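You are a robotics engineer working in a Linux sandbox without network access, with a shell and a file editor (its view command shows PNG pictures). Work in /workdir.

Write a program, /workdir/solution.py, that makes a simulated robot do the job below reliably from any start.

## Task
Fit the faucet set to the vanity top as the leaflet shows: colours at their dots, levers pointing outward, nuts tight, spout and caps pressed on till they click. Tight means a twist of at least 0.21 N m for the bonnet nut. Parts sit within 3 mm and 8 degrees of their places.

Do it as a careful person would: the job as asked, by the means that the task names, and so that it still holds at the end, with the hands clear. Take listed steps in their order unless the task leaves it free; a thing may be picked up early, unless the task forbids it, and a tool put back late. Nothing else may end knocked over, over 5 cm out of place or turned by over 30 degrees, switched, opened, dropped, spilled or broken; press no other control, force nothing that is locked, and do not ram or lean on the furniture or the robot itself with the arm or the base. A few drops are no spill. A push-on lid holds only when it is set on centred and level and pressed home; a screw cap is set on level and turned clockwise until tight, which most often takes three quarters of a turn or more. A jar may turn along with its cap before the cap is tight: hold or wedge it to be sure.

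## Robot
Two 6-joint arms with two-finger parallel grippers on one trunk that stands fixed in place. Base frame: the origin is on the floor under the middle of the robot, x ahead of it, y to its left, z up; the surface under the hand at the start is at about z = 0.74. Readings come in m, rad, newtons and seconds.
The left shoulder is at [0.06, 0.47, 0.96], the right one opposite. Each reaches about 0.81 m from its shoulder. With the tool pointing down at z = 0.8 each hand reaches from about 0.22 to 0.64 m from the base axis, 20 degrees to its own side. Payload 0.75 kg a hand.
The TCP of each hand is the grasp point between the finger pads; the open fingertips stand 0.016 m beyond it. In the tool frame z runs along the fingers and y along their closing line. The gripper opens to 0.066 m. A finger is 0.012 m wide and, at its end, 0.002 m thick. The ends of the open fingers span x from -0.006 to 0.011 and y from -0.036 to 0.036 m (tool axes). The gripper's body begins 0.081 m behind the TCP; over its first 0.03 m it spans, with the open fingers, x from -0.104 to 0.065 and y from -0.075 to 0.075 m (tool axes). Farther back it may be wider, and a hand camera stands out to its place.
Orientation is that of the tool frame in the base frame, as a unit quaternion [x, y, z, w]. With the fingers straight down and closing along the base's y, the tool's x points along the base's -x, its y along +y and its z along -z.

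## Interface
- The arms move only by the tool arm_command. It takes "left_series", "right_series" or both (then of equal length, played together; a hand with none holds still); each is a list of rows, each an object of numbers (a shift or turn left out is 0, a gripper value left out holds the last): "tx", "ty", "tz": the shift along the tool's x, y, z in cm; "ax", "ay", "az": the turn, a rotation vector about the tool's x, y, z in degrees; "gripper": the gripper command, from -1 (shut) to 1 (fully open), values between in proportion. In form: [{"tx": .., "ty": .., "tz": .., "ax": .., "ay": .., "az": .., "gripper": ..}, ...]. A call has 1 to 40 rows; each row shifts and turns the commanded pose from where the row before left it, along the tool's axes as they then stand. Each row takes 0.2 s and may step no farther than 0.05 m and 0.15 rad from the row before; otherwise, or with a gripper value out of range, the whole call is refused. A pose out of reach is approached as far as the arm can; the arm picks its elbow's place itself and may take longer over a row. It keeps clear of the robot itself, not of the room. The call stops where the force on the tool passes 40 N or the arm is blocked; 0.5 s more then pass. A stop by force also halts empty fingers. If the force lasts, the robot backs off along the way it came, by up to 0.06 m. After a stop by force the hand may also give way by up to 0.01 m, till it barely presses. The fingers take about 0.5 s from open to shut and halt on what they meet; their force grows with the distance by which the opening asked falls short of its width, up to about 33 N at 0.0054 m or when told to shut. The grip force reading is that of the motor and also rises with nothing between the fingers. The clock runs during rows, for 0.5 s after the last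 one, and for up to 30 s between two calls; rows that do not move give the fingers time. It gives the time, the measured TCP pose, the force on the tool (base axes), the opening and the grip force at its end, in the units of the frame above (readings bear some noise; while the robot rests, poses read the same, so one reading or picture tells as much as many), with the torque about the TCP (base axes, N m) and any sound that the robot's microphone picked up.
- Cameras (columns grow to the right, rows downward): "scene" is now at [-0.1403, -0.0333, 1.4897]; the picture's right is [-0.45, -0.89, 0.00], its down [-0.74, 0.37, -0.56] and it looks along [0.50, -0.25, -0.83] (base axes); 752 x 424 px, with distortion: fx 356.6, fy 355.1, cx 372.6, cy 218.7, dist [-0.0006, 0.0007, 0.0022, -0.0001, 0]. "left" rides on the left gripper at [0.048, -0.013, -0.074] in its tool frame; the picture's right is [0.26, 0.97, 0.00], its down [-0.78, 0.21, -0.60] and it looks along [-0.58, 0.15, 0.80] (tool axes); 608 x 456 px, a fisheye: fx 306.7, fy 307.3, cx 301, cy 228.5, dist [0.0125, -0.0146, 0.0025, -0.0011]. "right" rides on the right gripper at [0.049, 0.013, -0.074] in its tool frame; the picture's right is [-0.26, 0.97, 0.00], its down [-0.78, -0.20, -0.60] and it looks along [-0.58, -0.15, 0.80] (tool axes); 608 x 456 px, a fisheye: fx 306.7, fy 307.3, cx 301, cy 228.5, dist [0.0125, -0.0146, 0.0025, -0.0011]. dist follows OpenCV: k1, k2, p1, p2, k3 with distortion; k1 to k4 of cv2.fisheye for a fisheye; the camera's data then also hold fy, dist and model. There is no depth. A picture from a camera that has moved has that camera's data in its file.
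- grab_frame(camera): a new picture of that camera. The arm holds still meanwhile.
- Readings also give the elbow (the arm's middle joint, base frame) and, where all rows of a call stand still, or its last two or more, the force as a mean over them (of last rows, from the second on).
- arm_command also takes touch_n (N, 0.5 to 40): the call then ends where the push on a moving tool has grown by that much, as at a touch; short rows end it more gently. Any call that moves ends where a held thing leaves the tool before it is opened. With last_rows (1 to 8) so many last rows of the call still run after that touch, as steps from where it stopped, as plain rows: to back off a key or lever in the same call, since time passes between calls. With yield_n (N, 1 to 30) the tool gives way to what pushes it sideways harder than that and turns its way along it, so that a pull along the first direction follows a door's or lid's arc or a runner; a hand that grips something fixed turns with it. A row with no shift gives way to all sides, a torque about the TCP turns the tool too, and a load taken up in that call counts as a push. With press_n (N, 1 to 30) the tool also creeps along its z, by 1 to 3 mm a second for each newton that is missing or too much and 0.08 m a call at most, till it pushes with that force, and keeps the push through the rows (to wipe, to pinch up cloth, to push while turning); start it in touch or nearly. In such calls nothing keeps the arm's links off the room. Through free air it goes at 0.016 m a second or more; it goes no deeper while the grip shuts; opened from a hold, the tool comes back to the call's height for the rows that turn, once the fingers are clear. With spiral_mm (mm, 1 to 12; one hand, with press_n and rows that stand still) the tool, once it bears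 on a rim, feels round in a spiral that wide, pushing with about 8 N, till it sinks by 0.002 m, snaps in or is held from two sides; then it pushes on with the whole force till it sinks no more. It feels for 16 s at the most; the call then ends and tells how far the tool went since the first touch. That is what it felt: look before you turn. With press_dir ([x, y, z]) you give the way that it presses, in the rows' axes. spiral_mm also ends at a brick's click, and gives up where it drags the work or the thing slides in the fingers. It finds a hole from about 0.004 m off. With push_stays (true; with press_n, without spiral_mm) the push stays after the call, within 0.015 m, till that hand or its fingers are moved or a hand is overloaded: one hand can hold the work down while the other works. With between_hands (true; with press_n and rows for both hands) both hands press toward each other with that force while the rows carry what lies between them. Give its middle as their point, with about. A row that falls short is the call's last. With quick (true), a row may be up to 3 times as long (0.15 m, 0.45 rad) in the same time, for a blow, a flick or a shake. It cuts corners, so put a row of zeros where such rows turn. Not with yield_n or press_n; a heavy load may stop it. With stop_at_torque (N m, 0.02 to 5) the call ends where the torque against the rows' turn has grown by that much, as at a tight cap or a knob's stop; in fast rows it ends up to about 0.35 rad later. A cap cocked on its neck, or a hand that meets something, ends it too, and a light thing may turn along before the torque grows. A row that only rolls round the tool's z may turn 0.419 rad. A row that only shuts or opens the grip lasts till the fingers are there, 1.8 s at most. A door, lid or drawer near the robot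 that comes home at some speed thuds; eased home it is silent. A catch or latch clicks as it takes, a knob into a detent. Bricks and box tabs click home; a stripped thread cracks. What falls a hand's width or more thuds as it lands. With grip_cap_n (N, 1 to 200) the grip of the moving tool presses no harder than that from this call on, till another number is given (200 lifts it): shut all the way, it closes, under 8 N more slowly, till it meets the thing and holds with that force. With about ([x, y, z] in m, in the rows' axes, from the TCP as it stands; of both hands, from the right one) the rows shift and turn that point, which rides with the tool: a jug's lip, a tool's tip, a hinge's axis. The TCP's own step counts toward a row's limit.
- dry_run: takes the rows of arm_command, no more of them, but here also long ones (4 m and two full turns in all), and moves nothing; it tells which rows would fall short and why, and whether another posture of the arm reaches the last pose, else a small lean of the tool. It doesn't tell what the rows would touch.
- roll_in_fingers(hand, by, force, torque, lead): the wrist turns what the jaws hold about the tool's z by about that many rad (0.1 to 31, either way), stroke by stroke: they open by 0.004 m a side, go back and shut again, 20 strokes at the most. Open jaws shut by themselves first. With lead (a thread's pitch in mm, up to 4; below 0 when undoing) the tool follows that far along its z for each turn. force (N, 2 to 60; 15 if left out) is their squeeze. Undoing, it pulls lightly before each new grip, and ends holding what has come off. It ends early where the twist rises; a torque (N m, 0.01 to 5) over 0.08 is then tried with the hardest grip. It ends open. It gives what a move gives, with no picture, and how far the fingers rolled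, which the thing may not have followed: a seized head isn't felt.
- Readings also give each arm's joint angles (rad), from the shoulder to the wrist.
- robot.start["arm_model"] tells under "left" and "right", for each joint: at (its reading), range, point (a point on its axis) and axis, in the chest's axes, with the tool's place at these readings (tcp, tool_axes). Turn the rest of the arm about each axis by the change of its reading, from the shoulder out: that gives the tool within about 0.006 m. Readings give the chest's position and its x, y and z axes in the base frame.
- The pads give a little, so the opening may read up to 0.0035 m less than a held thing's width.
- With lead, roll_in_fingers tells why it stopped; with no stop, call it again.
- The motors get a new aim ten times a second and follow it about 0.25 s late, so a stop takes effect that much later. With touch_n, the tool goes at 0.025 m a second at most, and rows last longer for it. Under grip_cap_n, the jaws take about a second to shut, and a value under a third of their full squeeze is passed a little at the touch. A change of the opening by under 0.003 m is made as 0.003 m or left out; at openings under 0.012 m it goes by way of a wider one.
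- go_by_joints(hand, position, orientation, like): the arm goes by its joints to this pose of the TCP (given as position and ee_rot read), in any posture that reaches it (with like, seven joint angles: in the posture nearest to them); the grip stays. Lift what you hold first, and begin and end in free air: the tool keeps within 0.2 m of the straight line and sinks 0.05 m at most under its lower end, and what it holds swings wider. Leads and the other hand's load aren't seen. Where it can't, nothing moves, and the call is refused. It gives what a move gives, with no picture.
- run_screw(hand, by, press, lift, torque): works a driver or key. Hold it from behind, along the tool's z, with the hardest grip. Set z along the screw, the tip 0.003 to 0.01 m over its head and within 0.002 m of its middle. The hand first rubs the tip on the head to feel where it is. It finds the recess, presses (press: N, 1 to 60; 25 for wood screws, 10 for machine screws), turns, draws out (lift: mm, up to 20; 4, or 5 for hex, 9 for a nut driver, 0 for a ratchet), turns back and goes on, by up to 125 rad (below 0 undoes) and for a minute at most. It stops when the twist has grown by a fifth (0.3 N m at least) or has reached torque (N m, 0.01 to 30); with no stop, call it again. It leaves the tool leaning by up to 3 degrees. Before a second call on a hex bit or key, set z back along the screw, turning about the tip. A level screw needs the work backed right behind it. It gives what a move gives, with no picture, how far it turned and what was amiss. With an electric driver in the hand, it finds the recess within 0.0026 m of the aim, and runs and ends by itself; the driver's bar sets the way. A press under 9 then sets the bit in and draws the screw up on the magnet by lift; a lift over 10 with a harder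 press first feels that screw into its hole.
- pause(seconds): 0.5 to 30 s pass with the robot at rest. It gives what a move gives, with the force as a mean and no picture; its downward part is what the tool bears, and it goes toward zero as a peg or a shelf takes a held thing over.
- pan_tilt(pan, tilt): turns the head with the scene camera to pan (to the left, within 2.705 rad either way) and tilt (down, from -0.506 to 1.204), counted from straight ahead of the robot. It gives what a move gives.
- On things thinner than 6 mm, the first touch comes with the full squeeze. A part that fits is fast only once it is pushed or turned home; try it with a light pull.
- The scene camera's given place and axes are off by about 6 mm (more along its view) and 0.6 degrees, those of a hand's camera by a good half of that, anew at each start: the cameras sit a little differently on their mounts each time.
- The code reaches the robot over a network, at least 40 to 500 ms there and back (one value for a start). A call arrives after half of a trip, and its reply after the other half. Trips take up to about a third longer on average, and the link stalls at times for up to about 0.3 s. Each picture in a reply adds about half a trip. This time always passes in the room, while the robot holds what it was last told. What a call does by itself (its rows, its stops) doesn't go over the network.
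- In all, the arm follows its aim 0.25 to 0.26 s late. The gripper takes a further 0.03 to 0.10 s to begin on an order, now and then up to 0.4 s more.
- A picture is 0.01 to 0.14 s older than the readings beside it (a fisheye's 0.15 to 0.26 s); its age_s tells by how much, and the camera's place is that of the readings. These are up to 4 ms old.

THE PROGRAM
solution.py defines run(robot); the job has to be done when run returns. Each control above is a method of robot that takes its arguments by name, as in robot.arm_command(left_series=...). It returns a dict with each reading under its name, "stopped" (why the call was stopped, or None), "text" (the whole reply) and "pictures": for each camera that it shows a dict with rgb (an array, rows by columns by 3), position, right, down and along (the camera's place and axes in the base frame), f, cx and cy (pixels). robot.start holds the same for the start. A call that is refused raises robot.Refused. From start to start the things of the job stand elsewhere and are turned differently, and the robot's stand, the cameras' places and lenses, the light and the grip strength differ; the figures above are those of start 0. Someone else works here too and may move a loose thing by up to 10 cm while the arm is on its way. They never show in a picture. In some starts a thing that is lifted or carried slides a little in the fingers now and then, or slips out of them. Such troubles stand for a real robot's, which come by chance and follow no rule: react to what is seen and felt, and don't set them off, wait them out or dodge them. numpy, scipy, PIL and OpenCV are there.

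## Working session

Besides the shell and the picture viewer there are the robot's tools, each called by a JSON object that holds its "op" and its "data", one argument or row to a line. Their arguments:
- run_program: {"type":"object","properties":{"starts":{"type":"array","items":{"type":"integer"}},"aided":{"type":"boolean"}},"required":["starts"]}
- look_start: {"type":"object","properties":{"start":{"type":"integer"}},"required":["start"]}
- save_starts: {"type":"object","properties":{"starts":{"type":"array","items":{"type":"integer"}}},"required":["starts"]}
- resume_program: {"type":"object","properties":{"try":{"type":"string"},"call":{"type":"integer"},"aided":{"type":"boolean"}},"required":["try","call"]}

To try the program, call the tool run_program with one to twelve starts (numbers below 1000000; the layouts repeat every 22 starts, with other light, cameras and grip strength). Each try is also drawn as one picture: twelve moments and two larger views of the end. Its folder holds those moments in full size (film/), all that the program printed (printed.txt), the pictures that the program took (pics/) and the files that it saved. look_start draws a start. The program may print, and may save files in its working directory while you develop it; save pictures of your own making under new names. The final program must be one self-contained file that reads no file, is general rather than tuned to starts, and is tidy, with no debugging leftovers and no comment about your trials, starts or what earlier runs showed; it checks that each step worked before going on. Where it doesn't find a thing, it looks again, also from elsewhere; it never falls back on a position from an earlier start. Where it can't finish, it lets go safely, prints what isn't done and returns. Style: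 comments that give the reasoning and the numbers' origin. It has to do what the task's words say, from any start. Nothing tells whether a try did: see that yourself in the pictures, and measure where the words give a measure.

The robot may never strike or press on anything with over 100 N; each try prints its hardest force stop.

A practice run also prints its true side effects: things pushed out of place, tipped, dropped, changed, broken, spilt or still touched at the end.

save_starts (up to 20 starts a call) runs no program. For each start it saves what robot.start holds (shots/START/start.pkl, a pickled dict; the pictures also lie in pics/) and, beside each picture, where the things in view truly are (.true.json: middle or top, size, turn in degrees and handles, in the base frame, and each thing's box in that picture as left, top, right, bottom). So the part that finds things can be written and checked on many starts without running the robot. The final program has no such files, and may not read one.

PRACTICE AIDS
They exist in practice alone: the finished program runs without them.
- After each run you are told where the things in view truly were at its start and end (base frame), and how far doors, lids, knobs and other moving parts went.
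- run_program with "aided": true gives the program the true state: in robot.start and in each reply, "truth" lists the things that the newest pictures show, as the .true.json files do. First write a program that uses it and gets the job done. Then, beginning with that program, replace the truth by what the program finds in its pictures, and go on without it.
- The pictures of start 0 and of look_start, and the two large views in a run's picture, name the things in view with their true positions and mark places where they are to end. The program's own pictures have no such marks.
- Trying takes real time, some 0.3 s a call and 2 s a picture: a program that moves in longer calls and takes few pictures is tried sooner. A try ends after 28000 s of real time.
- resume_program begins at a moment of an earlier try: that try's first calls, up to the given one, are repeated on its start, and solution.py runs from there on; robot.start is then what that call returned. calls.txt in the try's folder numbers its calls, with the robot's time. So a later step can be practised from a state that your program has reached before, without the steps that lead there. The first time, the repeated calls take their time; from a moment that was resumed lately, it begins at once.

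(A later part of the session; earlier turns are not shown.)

```bash
cd /workdir; cat src/f_room.py src/g_world.py
```

```text
# ---------------------------------------------------------------- room to move

def filled(corners, spacing):
    """Points on the lines between all corners of a convex body."""
    return np.concatenate([np.linspace(a, b, int(norm(a - b) / spacing) + 2)
                           for a, b in itertools.combinations(corners, 2)])


# The hand behind its fingers: the fingers' rail, the camera, the housing opposite it, the wrist.
# All are taken to begin 5 mm early, as the hand may come that much lower than planned.
HAND_BODY = [filled(box(*spans), 18 * MM) for spans in (
    ((-20, 20), (-75, 75), (-76, -111)), ((35, 65), (-28, 28), (-66, -105)),
    ((-104, -30), (-32, 32), (-95, -145)), ((-35, 35), (-35, 35), (-111, -240)))]
FINGER_POINTS = np.r_[filled(np.r_[FINGER_BLADE, [(-6 * MM, 3 * MM, 6 * MM)]], 8 * MM), FINGER_ROOT]


def hand_bodies(opening):
    return HAND_BODY + fingers(FINGER_POINTS, opening)


def hand_points(opening):
    return np.concatenate(hand_bodies(opening))


class Terrain:
    """A map of how high things stand on and round the table."""
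    CELL, CORNER, SIZE = 2 * MM, np.array([-0.2, -1.1]), (600, 900)

    def __init__(self, bodies):
        slices = []
        for points in bodies:
            levels = np.linspace(points[:, 2].min(), points[:, 2].max(), 16)
            slices += [(top, points[points[:, 2] >= foot - 1e-9]) for foot, top in zip(levels, levels[1:])]
        self.heights = np.full(self.SIZE, TABLE, np.float32)
        for top, points in sorted(slices, key=lambda piece: piece[0]):
            cv2.fillConvexPoly(self.heights, cv2.convexHull(np.int32(np.c_[self.cells(points)[::-1]])), top)
        self.widened = {0: self.heights}

    def cells(self, points):
        cells = np.clip((points[..., :2] - self.CORNER) / self.CELL + 0.5, 0, np.subtract(self.SIZE, 1))
        return cells[..., 0].astype(int), cells[..., 1].astype(int)

    def height(self, points, margin=0):
        """The greatest height within the margin round each point."""
        if margin not in self.widened:
            size = 2 * round(margin / self.CELL) + 1
            brush = cv2.getStructuringElement(cv2.MORPH_ELLIPSE, (size, size))
            self.widened[margin] = cv2.dilate(self.heights, brush)
        return self.widened[margin][self.cells(points)]

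    def headroom(self, points, margin):
        return (points[:, 2] - self.height(points, margin)).min()
# ---------------------------------------------------------------- where things are

class Thing:
    """Something on the table. In a holder, it may be sunk in, and has to rise to be clear."""

    def __init__(self, kind, pose, holder=None, sunk=-1.0, clear=0.0):
        self.kind, self.pose, self.holder, self.sunk, self.clear = kind, pose, holder, sunk, clear
        self.fitted = False

    def put(self, pose, sunk=-1.0, clear=0.0):
        self.pose, self.holder, self.sunk, self.clear = pose, None, sunk, clear

    @property
    def points(self):
        return self.pose(self.kind.points)

    @property
    def middle(self):
        return self.pose(self.kind.middle)

    def nudge(self, twist):
        self.pose = self.pose.nudged(twist)


class Belief:
    """A Kalman filter over the errors of both arms and the poses of the things. Each sighting
    tells where a thing is and, at the same time, how far the arm is from where it reads."""
    # What no calibration removes: the encoders' ticks, as they show at the camera.
    JITTER = spread(0.25 * MM, 0.3 * MM, 0.07 * DEG, 0.07 * DEG)

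    def __init__(self):
        self.spans, self.covariance = {}, np.zeros((0, 0))

    def doubt(self, owner, covariance):
        """Enters an arm or thing anew, forgetting how well it was known."""
        if owner not in self.spans:
            self.spans[owner] = slice(len(self.covariance), len(self.covariance) + len(covariance))
            self.covariance = np.pad(self.covariance, (0, len(covariance)))
        span = self.spans[owner]
        self.covariance[span] = self.covariance[:, span] = 0
        self.covariance[span, span] = covariance

    def expect(self, view, thing):
        """How the thing's apparent twist depends on the state, and its covariance."""
        arm, tiny = view.arm, 1e-6
        cameras = [Chain(*arm.build, arm.errors + step).pose(view.q) @ arm.mount
                   for step in np.eye(len(arm.errors)) * tiny]
        cameras += [view.pose.nudged(step) for step in np.eye(6) * tiny]
        shifts = np.transpose([thing.pose.twist_to(view.pose @ c.inv @ thing.pose) for c in cameras]) / tiny
        slopes = np.zeros((6, len(self.covariance)))
        slopes[:, self.spans[arm]], slopes[:, self.spans[thing]] = shifts[:, :-6], np.eye(6)
        return slopes, slopes @ self.covariance @ slopes.T + shifts[:, -6:] @ self.JITTER @ shifts[:, -6:].T

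    def learn(self, thing, match, slopes, doubt):
        """Takes in a match that was fitted with that doubt round the thing's pose."""
        gain = self.covariance @ slopes.T @ np.linalg.inv(doubt)
        change = gain @ thing.pose.twist_to(match.pose)
        remains = np.linalg.inv(np.linalg.inv(doubt) + match.information)
        self.covariance -= gain @ (doubt - remains) @ gain.T
        self.covariance = (self.covariance + self.covariance.T) / 2
        for owner, span in self.spans.items():
            owner.nudge(change[span])


def dots_in(view, channel):
    """Where round spots of a primary colour on white lie, if they are at the deck's height."""
    rgb = view.rgb.astype(np.float32)
    strong = rgb[..., channel] > 1.45 * np.delete(rgb, channel, 2).max(2) * (1 if channel == 0 else 0.85) + 5
    count, _, stats, centres = cv2.connectedComponentsWithStats((strong & (view.clear > 0)).astype(np.uint8))
    found = []
    for area, centre in zip(stats[1:, cv2.CC_STAT_AREA], centres[1:]):
        place = view.on_level(centre, DECK)
        rim = disc(8, 16)[0]
        if area > 15 and 0.4 < area / (cv2.contourArea(view.project(place + rim).astype(np.float32)) + 1) < 1.8:
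            around = view.sample(rgb, view.project(place + 2 * rim)).min(1)
            if np.median(around) > 2 * view.sample(rgb, centre).min():
                found.append(place)
    return found


def colours_of(picture, white, cloth):
    """Sorts pixels by value and by red and blue over green, all relative to the deck's white."""
    rgb = np.float32((picture + 2.0) / white)
    value, red, blue = rgb.max(-1), rgb[..., 0] / rgb[..., 1], rgb[..., 2] / rgb[..., 1]
    like_cloth = np.hypot(red - cloth[0] / cloth[1], blue - cloth[2] / cloth[1]) < 0.1
    plain = (np.hypot(red - 1, blue - 1.03) < 0.17) & ~like_cloth
    change = np.log((picture + np.float32(20)) / (cv2.medianBlur(picture, 121) + np.float32(20)))
    odd = cv2.dilate(np.uint8(np.ptp(change, axis=-1) / 0.12 + abs(change.mean(-1)) / 0.3 > 1), np.ones((3, 3)))
    tests = ((CLOTH, like_cloth), (BLACK, (value < 0.2) | plain & (value < 0.42)),
             (GREY, plain & (value > 0.33) & (value < 0.85)), (WHITE, plain & (value > 0.7)),
             (WOOD, (abs(red - 1.2) < 0.12) & (abs(blue - 0.74) < 0.11)), (BRASS, (abs(red - 1.25) < 0.25) & (blue < 0.63)),
             (RED, (red > 1.7) & (value > 0.2)), (BLUE, (blue > 1.55) & (value > 0.25)), (ODD, odd))
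    return sum(test.astype(np.uint16) * np.uint16(colour) for colour, test in tests)


class Mosaic:
    """How far several views agree on a colour, at any height above a patch of ground."""
    STEP = 3 * MM

    def __init__(self, views, centre, reach, terrain=None):
        xs, ys = np.meshgrid(*(np.arange(c - r, c + r, self.STEP) for c, r in zip(centre, reach)), indexing='ij')
        heights = terrain.height(np.dstack([xs, ys])) if terrain else np.full(xs.shape, TABLE)
        self.views, self.ground, self.layers, self.shares = views, np.dstack([xs, ys, heights]), {}, {}

    def share(self, colour, level):
        if level not in self.layers:
            pixels = [view.project(self.ground + Z * level * self.STEP) for view in self.views]
            shown = np.array([view.shows(p) & (unit(view.pose.p - self.ground)[..., 2] > 0.55)
                              for view, p in zip(self.views, pixels)])
            seen = [view.sample(view.colours, p, cv2.INTER_NEAREST) for view, p in zip(self.views, pixels)]
            self.layers[level] = seen * shown, shown.sum(0)
        if (colour, level) not in self.shares:
            seen, count = self.layers[level]
            self.shares[colour, level] = np.float32((seen & colour > 0).sum(0) / (count + 0.3))
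        return self.shares[colour, level]

    def likely(self, looks, postures, free, count):
        """The poses whose colours are most like the looks, with their scores."""
        scores = []
        for posture in postures:
            score = 1
            for colour, points in looks:
                cells = np.round(posture(points) / self.STEP).astype(int)
                size = abs(cells[:, :2]).max()
                stencil = np.zeros((2 * size + 1,) * 2)
                stencil[cells[:, 0] + size, cells[:, 1] + size] = 1
                share = self.share(colour, round(cells[:, 2].mean()))
                score = score * abs(cv2.filter2D(share, -1, stencil / stencil.sum(), borderType=cv2.BORDER_CONSTANT))
            scores.append(score ** (1 / len(looks)))
        best, which = np.max(scores, 0), np.argmax(scores, 0)
        best = 0.9 * best + 0.1 * cv2.GaussianBlur(best, (0, 0), 3)   # gives a plateau a peak
        peaks = np.argwhere((best == cv2.dilate(best, np.ones((9, 9)))) & (best > 0.2) & free)
        return [(postures[which[peak]].shifted(self.ground[peak]), best[peak])
                for peak in sorted(map(tuple, peaks), key=lambda peak: -best[peak])[:count]]


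def seek(view, shape, pose, doubt, reach):
    """Fits a shape that may lie as far as the reach beside the line of sight to its pose."""
    sight = pose.p - view.pose.p
    across = unit(np.cross(sight, view.pose.R[:, 0]))
    shifts = grid(reach, max(norm(sight) / view.focal[0], reach / 25), across, np.cross(unit(sight), across))
    return view.fit(shape, view.slide(shape, pose, shifts), doubt, pose)


class Scene:
    """The vanity and the parts, as far as they have been seen."""

    def __init__(self, arms):
        self.arms, self.belief, self.vanity, self.parts = arms, Belief(), None, []
        self.furniture, self.whites, self.cloths = [STAND], {}, {}

    def find_vanity(self, views):
        """Finds the vanity by its two dots and calibrates both arms on it."""
        pairs = [(view, red, blue) for view in views for red in dots_in(view, 0) for blue in dots_in(view, 2)]
        pairs.sort(key=lambda pair: abs(norm(pair[1] - pair[2]) - norm(DOTS[0] - DOTS[1])))
        for first, red, blue in pairs[:8]:
            self.red_side = int(red[1] < blue[1])
            R = turn(Z * heading(np.cross(blue - red if self.red_side else red - blue, Z)))
            self.vanity = Thing(Kind('vanity', VANITY), Pose((red + blue) / 2 - R @ DOTS.mean(0), R))
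            self.reopen(spread(0.03, 1e-6, yaw=0.1))
            if self.sight_vanity(first):
                break
        else:
            raise Trouble('the vanity was not found')
        views = sorted(views, key=lambda view: norm(view.pose.p - first.pose.p))
        missed = [view for view in views[1:] if not self.sight_vanity(view)]
        for view in missed:
            self.sight_vanity(view)
        # The first corrections are too large to be linear, so the filter starts over from there.
        # From now on the vanity stays put: all other poses are relative to it.
        self.reopen(spread(1e-6, 1e-6))
        used = [view.arm for view in views if self.sight_vanity(view)]
        if min(used.count(arm) for arm in self.arms) < 2:
            raise Trouble('the vanity was seen too seldom')

    def reopen(self, vanity_doubt):
        self.belief.doubt(self.vanity, vanity_doubt)
        for arm in self.arms:
            self.belief.doubt(arm, ARM_DOUBT)

    def exposed(self, thing):
        """The thing's shape, less what the vanity's fittings hide of it."""
        others = [self.vanity] * (thing.pose.p[2] > TABLE + 0.05) + [part for part in self.parts if part.fitted]
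        return Exposed(thing.kind.shape, thing.sunk,
                       [(other.kind.shape, thing.pose.inv @ other.pose) for other in others
                        if other is not thing and norm(other.pose.p - thing.pose.p) < 0.15])

    def sight_vanity(self, view):
        vanity, shape = self.vanity, self.exposed(self.vanity)
        slopes, doubt = self.belief.expect(view, vanity)
        unsure = np.sqrt(doubt[0, 0] + doubt[1, 1])
        match = view.fit(shape, vanity.pose, doubt)
        if match.score < 0.65 and match.seen > 0.2 and unsure > 2 * MM:
            shifts = [dot - vanity.pose(DOTS[side]) for channel, side in ((0, self.red_side), (2, 1 - self.red_side))
                      for dot in dots_in(view, channel)]
            for shift in [np.zeros(3)] + [shift for shift in shifts if norm(shift) < 4 * unsure]:
                rough = view.fit(Group(*DECK_MARKS), vanity.pose.shifted(shift), doubt, vanity.pose,
                                 (25, 18, 12, 8, 5))
                match = max(match, view.fit(shape, rough.pose, doubt, vanity.pose), key=lambda m: m.score)
        trace('vanity', view, vanity, match)
        if match.score < 0.55 or match.seen < 0.2:
            return False
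        self.belief.learn(vanity, match, slopes, doubt)
        return True

    def terrain(self, without=(), more=()):
        bodies = [*more] + [self.vanity.pose(points) for points in (*RIMS, BASIN)]
        bodies += [self.vanity.pose(shape.hull() + place) for shape, place in VANITY.members if isinstance(shape, Lathe)]
        return Terrain(bodies + self.furniture + [part.points for part in self.parts if part not in without])

    def learn_colours(self, views):
        """Each camera has its own cast: takes white from the deck, and the table's colour beside it."""
        def commonest(arm, points):
            pixels = [(view, view.project(self.vanity.pose(points))) for view in views if view.arm is arm]
            samples = np.concatenate([v.sample(v.rgb, p)[v.shows(p)] for v, p in pixels]) + 2.0
            alike = norm(unit(samples)[:, None] - unit(samples)) < 0.025
            return np.median(samples[alike[alike.sum(1).argmax()]], 0)

        self.whites = {arm: commonest(arm, box((-200, -100, 30), (-180, -50, 50, 180), [0])) for arm in self.arms}
        rim = self.vanity.pose(np.linspace(CORNERS, np.roll(CORNERS, -1, 0), 20, axis=1).reshape(-1, 3))
        for view in views:
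            cv2.fillPoly(view.clear, [np.int32(view.project(rim))], 0)
        beside = box(range(-220, 0, 30), (-500, -420, -340, 340, 420, 500), [-85])
        self.cloths = {arm: commonest(arm, beside) / self.whites[arm] for arm in self.arms}

    def find_leaflet(self, views):
        """The leaflet stands behind the vanity, where the hands have to keep clear of it."""
        edges, shifts, found = Wire(*map(line, SHEET, np.roll(SHEET, 1, 0), [12] * 4)), grid(0.13, 5 * MM), []
        for yaw in np.arange(-24, 25, 3) * DEG:
            pose = self.vanity.pose @ Pose((0.22, 0, TABLE - DECK), turn(Z * yaw))
            scores = np.divide(*np.sum([view.tally(edges, pose, shifts) for view in views], 0))
            found.append((scores.max(), pose.shifted(shifts[scores.argmax()])))
        score, pose = max(found, key=lambda pair: pair[0])
        trace('leaflet', score * 100, self.vanity.pose.inv(pose.p) * 1000, heading(pose.R[:, 0]) / DEG)
        self.furniture.append(pose(filled(LEAFLET, 0.03)))

    def unsettle(self, thing, level=4 * MM, height=0.5 * MM, tilt=0.7 * DEG, yaw=4 * DEG):
        self.belief.doubt(thing, spread(level, height, tilt, yaw, thing.pose.R))

    def sight(self, view, thing, least=0.45):
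        """Corrects the thing's pose, and the arm's, by a view; tells whether the view shows it."""
        slopes, doubt = self.belief.expect(view, thing)
        shape, unsure = self.exposed(thing), np.sqrt(np.trace(doubt[:3, :3]))
        if thing.kind.holds:
            match = view.fit(shape, thing.pose, doubt, reaches=(12, 8, 5, 3, 2)[3 * int(unsure < 3 * MM):])
        else:
            match = seek(view, shape, thing.pose, doubt, 2 * unsure)
        twist = thing.pose.twist_to(match.pose)
        trace('sight', view, thing, match)
        if match.score < least or match.seen < 0.25 or twist @ np.linalg.solve(doubt, twist) > 5 ** 2:
            return False
        self.belief.learn(thing, match, slopes, doubt)
        return True

    @staticmethod
    def witnesses(views, thing):
        """The three nearest views that show the thing."""
        shares = {view: view.shows(view.project(thing.points)).mean() for view in views}
        return sorted((view for view in views if shares[view] > 0.45),
                      key=lambda view: norm(view.pose.p - thing.middle) / shares[view])[:3]

    def support(self, views, thing):
        """How well the edges in the best views bear out that the thing is about there."""
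        shape, doubt = self.exposed(thing), spread(4 * MM, 1 * MM, 1 * DEG, 4 * DEG, thing.pose.R)
        scores = [(view.fit(shape, thing.pose, doubt, reaches=(12, 8, 5, 3, 2)) if thing.kind.holds else
                   seek(view, shape, thing.pose, doubt, 5 * MM)).score for view in self.witnesses(views, thing)]
        return np.mean(sorted(scores)[-2:]) if scores else 0.0

    def align(self, views, thing):
        """Slides the thing to where the views show most of its outline; gives that share."""
        shifts = grid(10 * MM, 1.25 * MM)
        tallies = [view.tally(thing.kind.shape, thing.pose, shifts) for view in self.witnesses(views, thing)]
        if len(tallies) < 2:
            return 0.0
        shares = np.divide(*np.sum(tallies, 0))
        thing.pose = thing.pose.shifted(shifts[shares.argmax()])
        return shares.max()

    def enter(self, views, thing):
        self.unsettle(thing, *(4 * MM, 1.5 * MM, 3 * DEG) * int(thing.pose.axis[2] < 0.9))
        for view in self.witnesses(views, thing):
            self.sight(view, thing, 0.4)
        self.parts.append(thing)
        return thing

    def mosaic(self, views, centre, reach, terrain=None):
        for view in views:
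            if view.colours is None:
                view.colours = colours_of(view.rgb, self.whites[view.arm], self.cloths[view.arm])
        return Mosaic(views, centre, reach, terrain)

    def vacant(self, ground):
        """Which of these points nothing known takes up."""
        marks = [self.vanity.pose(shape.hull() + place) for shape, place in VANITY.members[1:]]
        taken = self.terrain(more=[points + Z * 2 * MM for points in marks]).height(ground)
        return (taken < ground[..., 2] + MM) & (taken < DECK + MM)

    def standing(self, kind, mosaic, count):
        """Things of this kind that stand on the table, found by their colours; the likeliest first."""
        found = mosaic.likely(kind.looks, kind.postures([-Z], 5), self.vacant(mosaic.ground), count + 5)
        rated = [(score, self.support(mosaic.views, Thing(kind, pose)), Thing(kind, pose)) for pose, score in found]
        rated.sort(key=lambda rating: -rating[0] * rating[1] ** 2)
        trace('hunt', kind, rated)
        return [thing for _, support, thing in rated[:count] if support > 0.45]

    def find_parts(self, views):
        """Enters what is still missing of the set; tells what the views don't show."""
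        mosaic, missing = self.mosaic(views, self.vanity.pose.p, (0.33, 0.6)), []
        for kind, count in INVENTORY.items():
            count -= sum(part.kind is kind for part in self.parts)
            found = self.standing(kind, mosaic, count) if count else []
            missing += [kind.name] * (count - len(found))
            for thing in found:
                self.enter(views, thing)
                for content, seat, clear in kind.holds:
                    self.enter(views, Thing(content, thing.pose @ seat, thing, kind.top - seat.p[2] - 0.1 * MM, clear))
        return missing

    def find_stray(self, kind, views, centre, reach, seats):
        """Finds a part that may have come to rest anyhow, or in one of some seats; None if it can't."""
        ground = self.terrain([part for part in self.parts if not part.kind.holds])
        mosaic = self.mosaic(views, centre, (reach + 0.05,) * 2, ground)
        free = self.vacant(mosaic.ground) & (norm((mosaic.ground - centre)[..., :2]) < reach)
        step = 5 if np.ptp(kind.points) > 0.06 else 12   # degrees: a step moves its ends by some 4 mm
        found = [pair for posture in kind.postures([-Z, *kind.falls], step)
                 for pair in mosaic.likely([(ODD, kind.points)], [posture], free, 6)]
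        found.sort(key=lambda pair: -pair[1])
        shares = {thing: self.align(views, thing) for thing in (Thing(kind, pose) for pose, _ in found[:160])}
        things = sorted(shares, key=shares.get)[-8:] + [seat for seat in seats if norm(seat.middle - centre) < reach + 0.1]
        rated = sorted(((self.support(views, thing), thing) for thing in things), key=lambda pair: -pair[0])
        trace('hunt', kind, [(shares.get(thing, 0), support, thing) for support, thing in rated])
        return rated[0][1] if rated and rated[0][0] > 0.45 else None
```

```bash
cd /workdir; cat src/k_plan.py
```

```text
# ---------------------------------------------------------------- planning

def cloud_of(arm):
    """Points of the hand and of what it holds."""
    points = hand_points(arm.opening)
    return points if arm.load is None else np.r_[points, arm.held(arm.load.kind.points)]


def ascent(arm, start, level):
    """Joint angles from a posture up to a level, as plumb as the arm's reach allows."""
    pose, path = arm.chain.pose(start), [start]
    inward, rise = unit((arm.shoulder - pose.p) * [1, 1, 0]), max(level - pose.p[2], 0)
    for step in np.diff(np.linspace(0, rise, int(np.ceil(rise / 0.025)) + 1)):
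        pose = pose.shifted(Z * step)
        for _ in range(30):
            q = arm.reach(pose, 0.03, path[-1])
            if q is not None:
                break
            pose = pose.shifted(inward * 4 * MM)
        else:
            return path
        path.append(q)
    return path


def route(arm, goal, terrain):
    """The lowest way up, across and down to the goal that clears everything."""
    cloud, end = cloud_of(arm), arm.reach(goal)
    if end is None:
        raise Trouble(f'the {arm.side} hand cannot reach')
    for level in np.arange(TABLE + 0.05, TABLE + 0.45, 0.03):
        up, down = ascent(arm, arm.q, level), ascent(arm, end, level)
        across = arm.sweep(up[-1], down[-1])
        if all(terrain.headroom(arm.chain.pose(q)(cloud), 20 * MM) > 18 * MM for q in [up[-1]] + across):
            return up[1:] + across + down[-2::-1]
    raise Trouble(f'the {arm.side} hand finds no free way')


def strain(arm, q):
    """What a posture costs: a nearly straight elbow or wrist steers badly."""
    return (3 * max(0, 0.9 - q[2] + arm.chain.crook) ** 2 + 6 * max(0, 0.6 - abs(q[4])) ** 2
            + 0.3 * q[3] ** 2 + 0.06 * q[5] ** 2)


def rate(arm, hand, cloud, terrain, rise):
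    """The cost of having the hand there and drawing it straight up; infinite if it can't be."""
    if hand.axis[2] > -0.3 or abs(hand.R[2, 1]) > 0.8:   # the fingers have to come down on either side
        return np.inf
    low, high = (arm.reach(hand.shifted(Z * height), 0.04) for height in (-5 * MM, rise))
    if low is None or high is None or max(abs(low[3]), abs(high[3])) > 1.4 or low[4] * high[4] < 0:
        return np.inf
    points = hand(cloud)
    if terrain.headroom(points, 2 * MM) < 0:
        return np.inf
    return strain(arm, high) + sum(cost for margin, cost in ((4 * MM, 2), (8 * MM, 0.7), (20 * MM, 0.2))
                                   if terrain.headroom(points, margin) < 0)


class Stop:
    """A pose in which a part rests, or is held aloft for the other hand, and how far it has to
    rise from there to be clear."""

    def __init__(self, pose, clear=0.0, aloft=False):
        self.pose, self.clear, self.aloft = pose, clear, aloft


class Carry:
    """A way to take a part to a stop: the arm, its grip and grasp, and the part's pose at the end."""

    def __init__(self, cost=np.inf, arm=None, grip=None, grasp=None, stop=None, end=None):
        self.cost, self.arm, self.grip, self.grasp, self.stop, self.end = cost, arm, grip, grasp, stop, end


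TURNS = [Pose(R=turn(Z * yaw * DEG)) for yaw in range(0, 360, 15)]


def turns(arm, kind, grip, grasp, stop, terrain):
    """A round part may be turned at will: the turns in which the grasp does at the stop, with
    their costs, the best first."""
    cloud, found = hand_points(grip.gape), []
    for way in TURNS if kind.round else TURNS[:1]:
        hand = stop.pose @ way @ grasp
        cost = rate(arm, hand, cloud, terrain, max(stop.clear, 15 * MM) + 22 * MM)
        if cost < np.inf:
            tilt = np.arccos(min(-hand.axis[2], 1))
            found.append((cost + tilt ** 2 + 0.25 * tilt + hand.R[2, 1] ** 2, way))
    return sorted(found, key=lambda pair: pair[0])


def takings(arm, kind, grips, start, terrain, misses=()):
    """The ways to take a part, the best first. Hand poses like those that have missed cost more."""
    def penalty(hand):
        return sum(3 * np.exp(-norm(hand.twist_to(miss) / np.repeat([0.03, 0.6], 3)) ** 2) for miss in misses)

    found = []
    for grip in grips:
        for grasp in grip.grasps(kind):
            found += cheapest(Carry(cost + grip.cost + penalty(start.pose @ way @ grasp), arm, grip, way @ grasp)
                              for cost, way in turns(arm, kind, grip, grasp, start, terrain))[:1]
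    return cheapest(found)[:20]


def carries(kind, ways, stop, terrain):
    """Those of the ways that also do at the stop, the best first."""
    return cheapest(Carry(taking.cost + cost, taking.arm, taking.grip, taking.grasp, stop, stop.pose @ way)
                    for taking in ways for cost, way in turns(taking.arm, kind, taking.grip, taking.grasp, stop, terrain))


def cheapest(ways):
    return sorted(ways, key=lambda way: way.cost)


class Planner:
    """Finds the next carry on a part's best way to its goal, which only the right arm reaches."""

    def __init__(self, scene, part, goal, misses):
        self.scene, self.part, self.kind, self.goal, self.misses = scene, part, part.kind, goal, misses
        self.right, self.left = scene.arms
        self.terrain = scene.terrain([part])

    def finish(self, start, giver=None):
        """The best carry from a stop to the goal. At a stop aloft, the giver's hand is in the way."""
        grips, terrain = [grip for grip in GRIPS[self.kind] if not grip.rough], self.terrain
        if giver:
            grips = RELAYS[self.kind][1]
            terrain = self.scene.terrain([self.part], [giver(body) for body in hand_bodies(OPEN / 2)])
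        ways = takings(self.right, self.kind, grips, start, terrain, self.misses)
        return (carries(self.kind, ways, self.goal, terrain) + [Carry()])[0]

    def stops(self, arm):
        """Free places on the table and on the vanity's rim that suit this arm and the right one."""
        kind, stops = self.kind, []
        table = box(range(-260, 41, 30), both(*range(270, 481, 30)), [-85])
        rim = np.r_[box(range(-190, -50, 30), both(150), [0]), box([-199], range(-120, 121, 30), [0])]
        points = sorted(self.scene.vanity.pose(np.r_[table, rim]),
                        key=lambda point: sum((norm(point - a.shoulder) - 0.45) ** 2 for a in (arm, self.right)))
        low = [point for point in points if point[2] < DECK - MM and point[0] > 0.27]

        def free(places, posture):
            body, near = posture(kind.points), self.terrain.height
            return [Stop(posture.shifted(place)) for place in places if near(place + body, 16 * MM).max() < place[2] + MM
                    and near(place + 1.3 * body).min() > place[2] - MM]

        if kind in RELAYS and arm is self.left:
            stops += [Stop(Pose(point + Z * 0.11), aloft=True) for point in low[:6:2]]
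        elif kind not in (*RELAYS, SPOUT):
            stops += [stop for yaw in range(0, 1 if kind.round else 360, 90)
                      for stop in free(points, kind.resting(-Z, yaw * DEG))[:16:2 if kind.round else 5]]
        if self.part.pose.axis[2] < 0.7:
            # What has fallen over may have to be laid on its side first. A lever tips there by itself.
            sides = [-X] if kind is LEVER else kind.falls[:1 if kind.round else 2]
            roomy = [point for point in low if self.terrain.height(point, 60 * MM) < DECK - 0.03]
            stops += [stop for posture in kind.postures(sides, 45) for stop in free(roomy, posture)[:8:4]]
        return stops

    def next_carry(self):
        kind, start = self.kind, Stop(self.part.pose, self.part.clear)
        held = [Carry(0.0, arm, arm.grip, arm.held.inv) for arm in self.scene.arms if arm.load]
        best = Carry()
        if not held:
            best = self.finish(start)
        elif self.left.load and kind in RELAYS:
            best = self.finish(start, self.left.pose)
        elif self.right.load and not self.right.grip.rough:
            best = (carries(kind, held, self.goal, self.terrain) + [best])[0]
        total, detour = best.cost, 1.5
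        for arm in () if total < (np.inf if held else 2) else [held[0].arm] if held else self.scene.arms:
            grips = RELAYS[kind][0] if kind in RELAYS and arm is self.left else GRIPS[kind]
            ways = held or takings(arm, kind, grips, start, self.terrain, self.misses)
            for stop in self.stops(arm):
                ways = [way for way in ways if way.cost + detour < total]
                for first in carries(kind, ways, stop, self.terrain)[:24 if stop.aloft else 1:2]:
                    if first.cost + detour < total:
                        # The giver is taken to be a little higher, as the part may slide down in its fingers.
                        rest = self.finish(Stop(first.end), stop.aloft and first.end.shifted(Z * 6 * MM) @ first.grasp).cost
                        if first.end.axis[2] > start.pose.axis[2] + 0.5 and not stop.aloft:
                            rest = min(rest, 10)   # more upright is better, though the way on isn't in sight yet
                        if first.cost + detour + rest < total:
                            best, total = first, first.cost + detour + rest
        trace('plan', self.part, best, total)
        if total == np.inf:
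            raise Trouble(f'no way was found to carry the {kind.name}')
        return best


def plan_strokes(arm, nut, terrain):
    """The hand's poses, 5 degrees apart, through the longest clockwise stroke round a nut.
    The farther away the nut is, the more the hand has to be tilted."""
    cloud, best, merit = hand_points(NUT_GRIP.gape), [], 0
    for tilt in np.arange(0, 40, 4) * DEG:
        stroke = []
        for yaw in arm.bearing(nut) + np.arange(100, -101, -5) * DEG:
            hand = Pose(nut) @ NUT_GRIP.grasp(yaw, tilt) @ Pose(X * 2 * MM)   # the nut nearer the wrist's axis
            stroke = stroke + [hand] if rate(arm, hand, cloud, terrain, 14 * MM) < 1.2 else []
            if len(stroke) / (1 + 8 * tilt) > merit:
                best, merit = stroke, len(stroke) / (1 + 8 * tilt)
    if len(best) < 5:
        raise Trouble('the hand has no room to turn the nut')
    return best


def viewpoint(arm, target, distance, yaw=0.0, tilt=0.0, lean=0.0):
    """A hand pose that has the target in the part of the picture beyond the fingertips; tilted
    further where the arm is too short."""
    bearing = arm.bearing(target)
    for more in np.arange(0, 80, 3) * DEG:
        R = turn(about_z(bearing)[:, 1] * -more) @ hand_axes(bearing + yaw, tilt, lean)
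        pose = Pose(target - R @ (arm.mount.p + distance * unit([-0.25, 0, 1])), R)
        if arm.reach(pose, 0.12) is not None:
            return pose
    return None


def lookouts(arm, target, distance, tilts, terrain):
    """Three hand poses from which the target is in plain sight: the nearest, then the most different."""
    eyes, chosen = {}, []
    for yaw, tilt in itertools.product(range(-75, 76, 25), tilts):
        pose = viewpoint(arm, target, distance, yaw * DEG, tilt * DEG)
        if pose and abs(arm.reach(pose)[3]) < 1.2 and terrain.headroom(pose(hand_points(OPEN)), 20 * MM) > 18 * MM:
            eyes[pose] = pose(arm.mount.p)
    plain = [pose for pose, eye in eyes.items()
             if terrain.headroom(np.linspace(target + 0.04 * unit(eye - target), eye, 40), 8 * MM) > 0]
    while eyes and len(chosen) < min(3, len(eyes)):
        def novelty(pose):
            return min([norm(eyes[pose] - eyes[other]) for other in chosen],
                       default=-0.1 * norm(arm.pose.twist_to(pose))) + (pose in plain)

        chosen.append(max((pose for pose in eyes if pose not in chosen), key=novelty))
    return chosen
```

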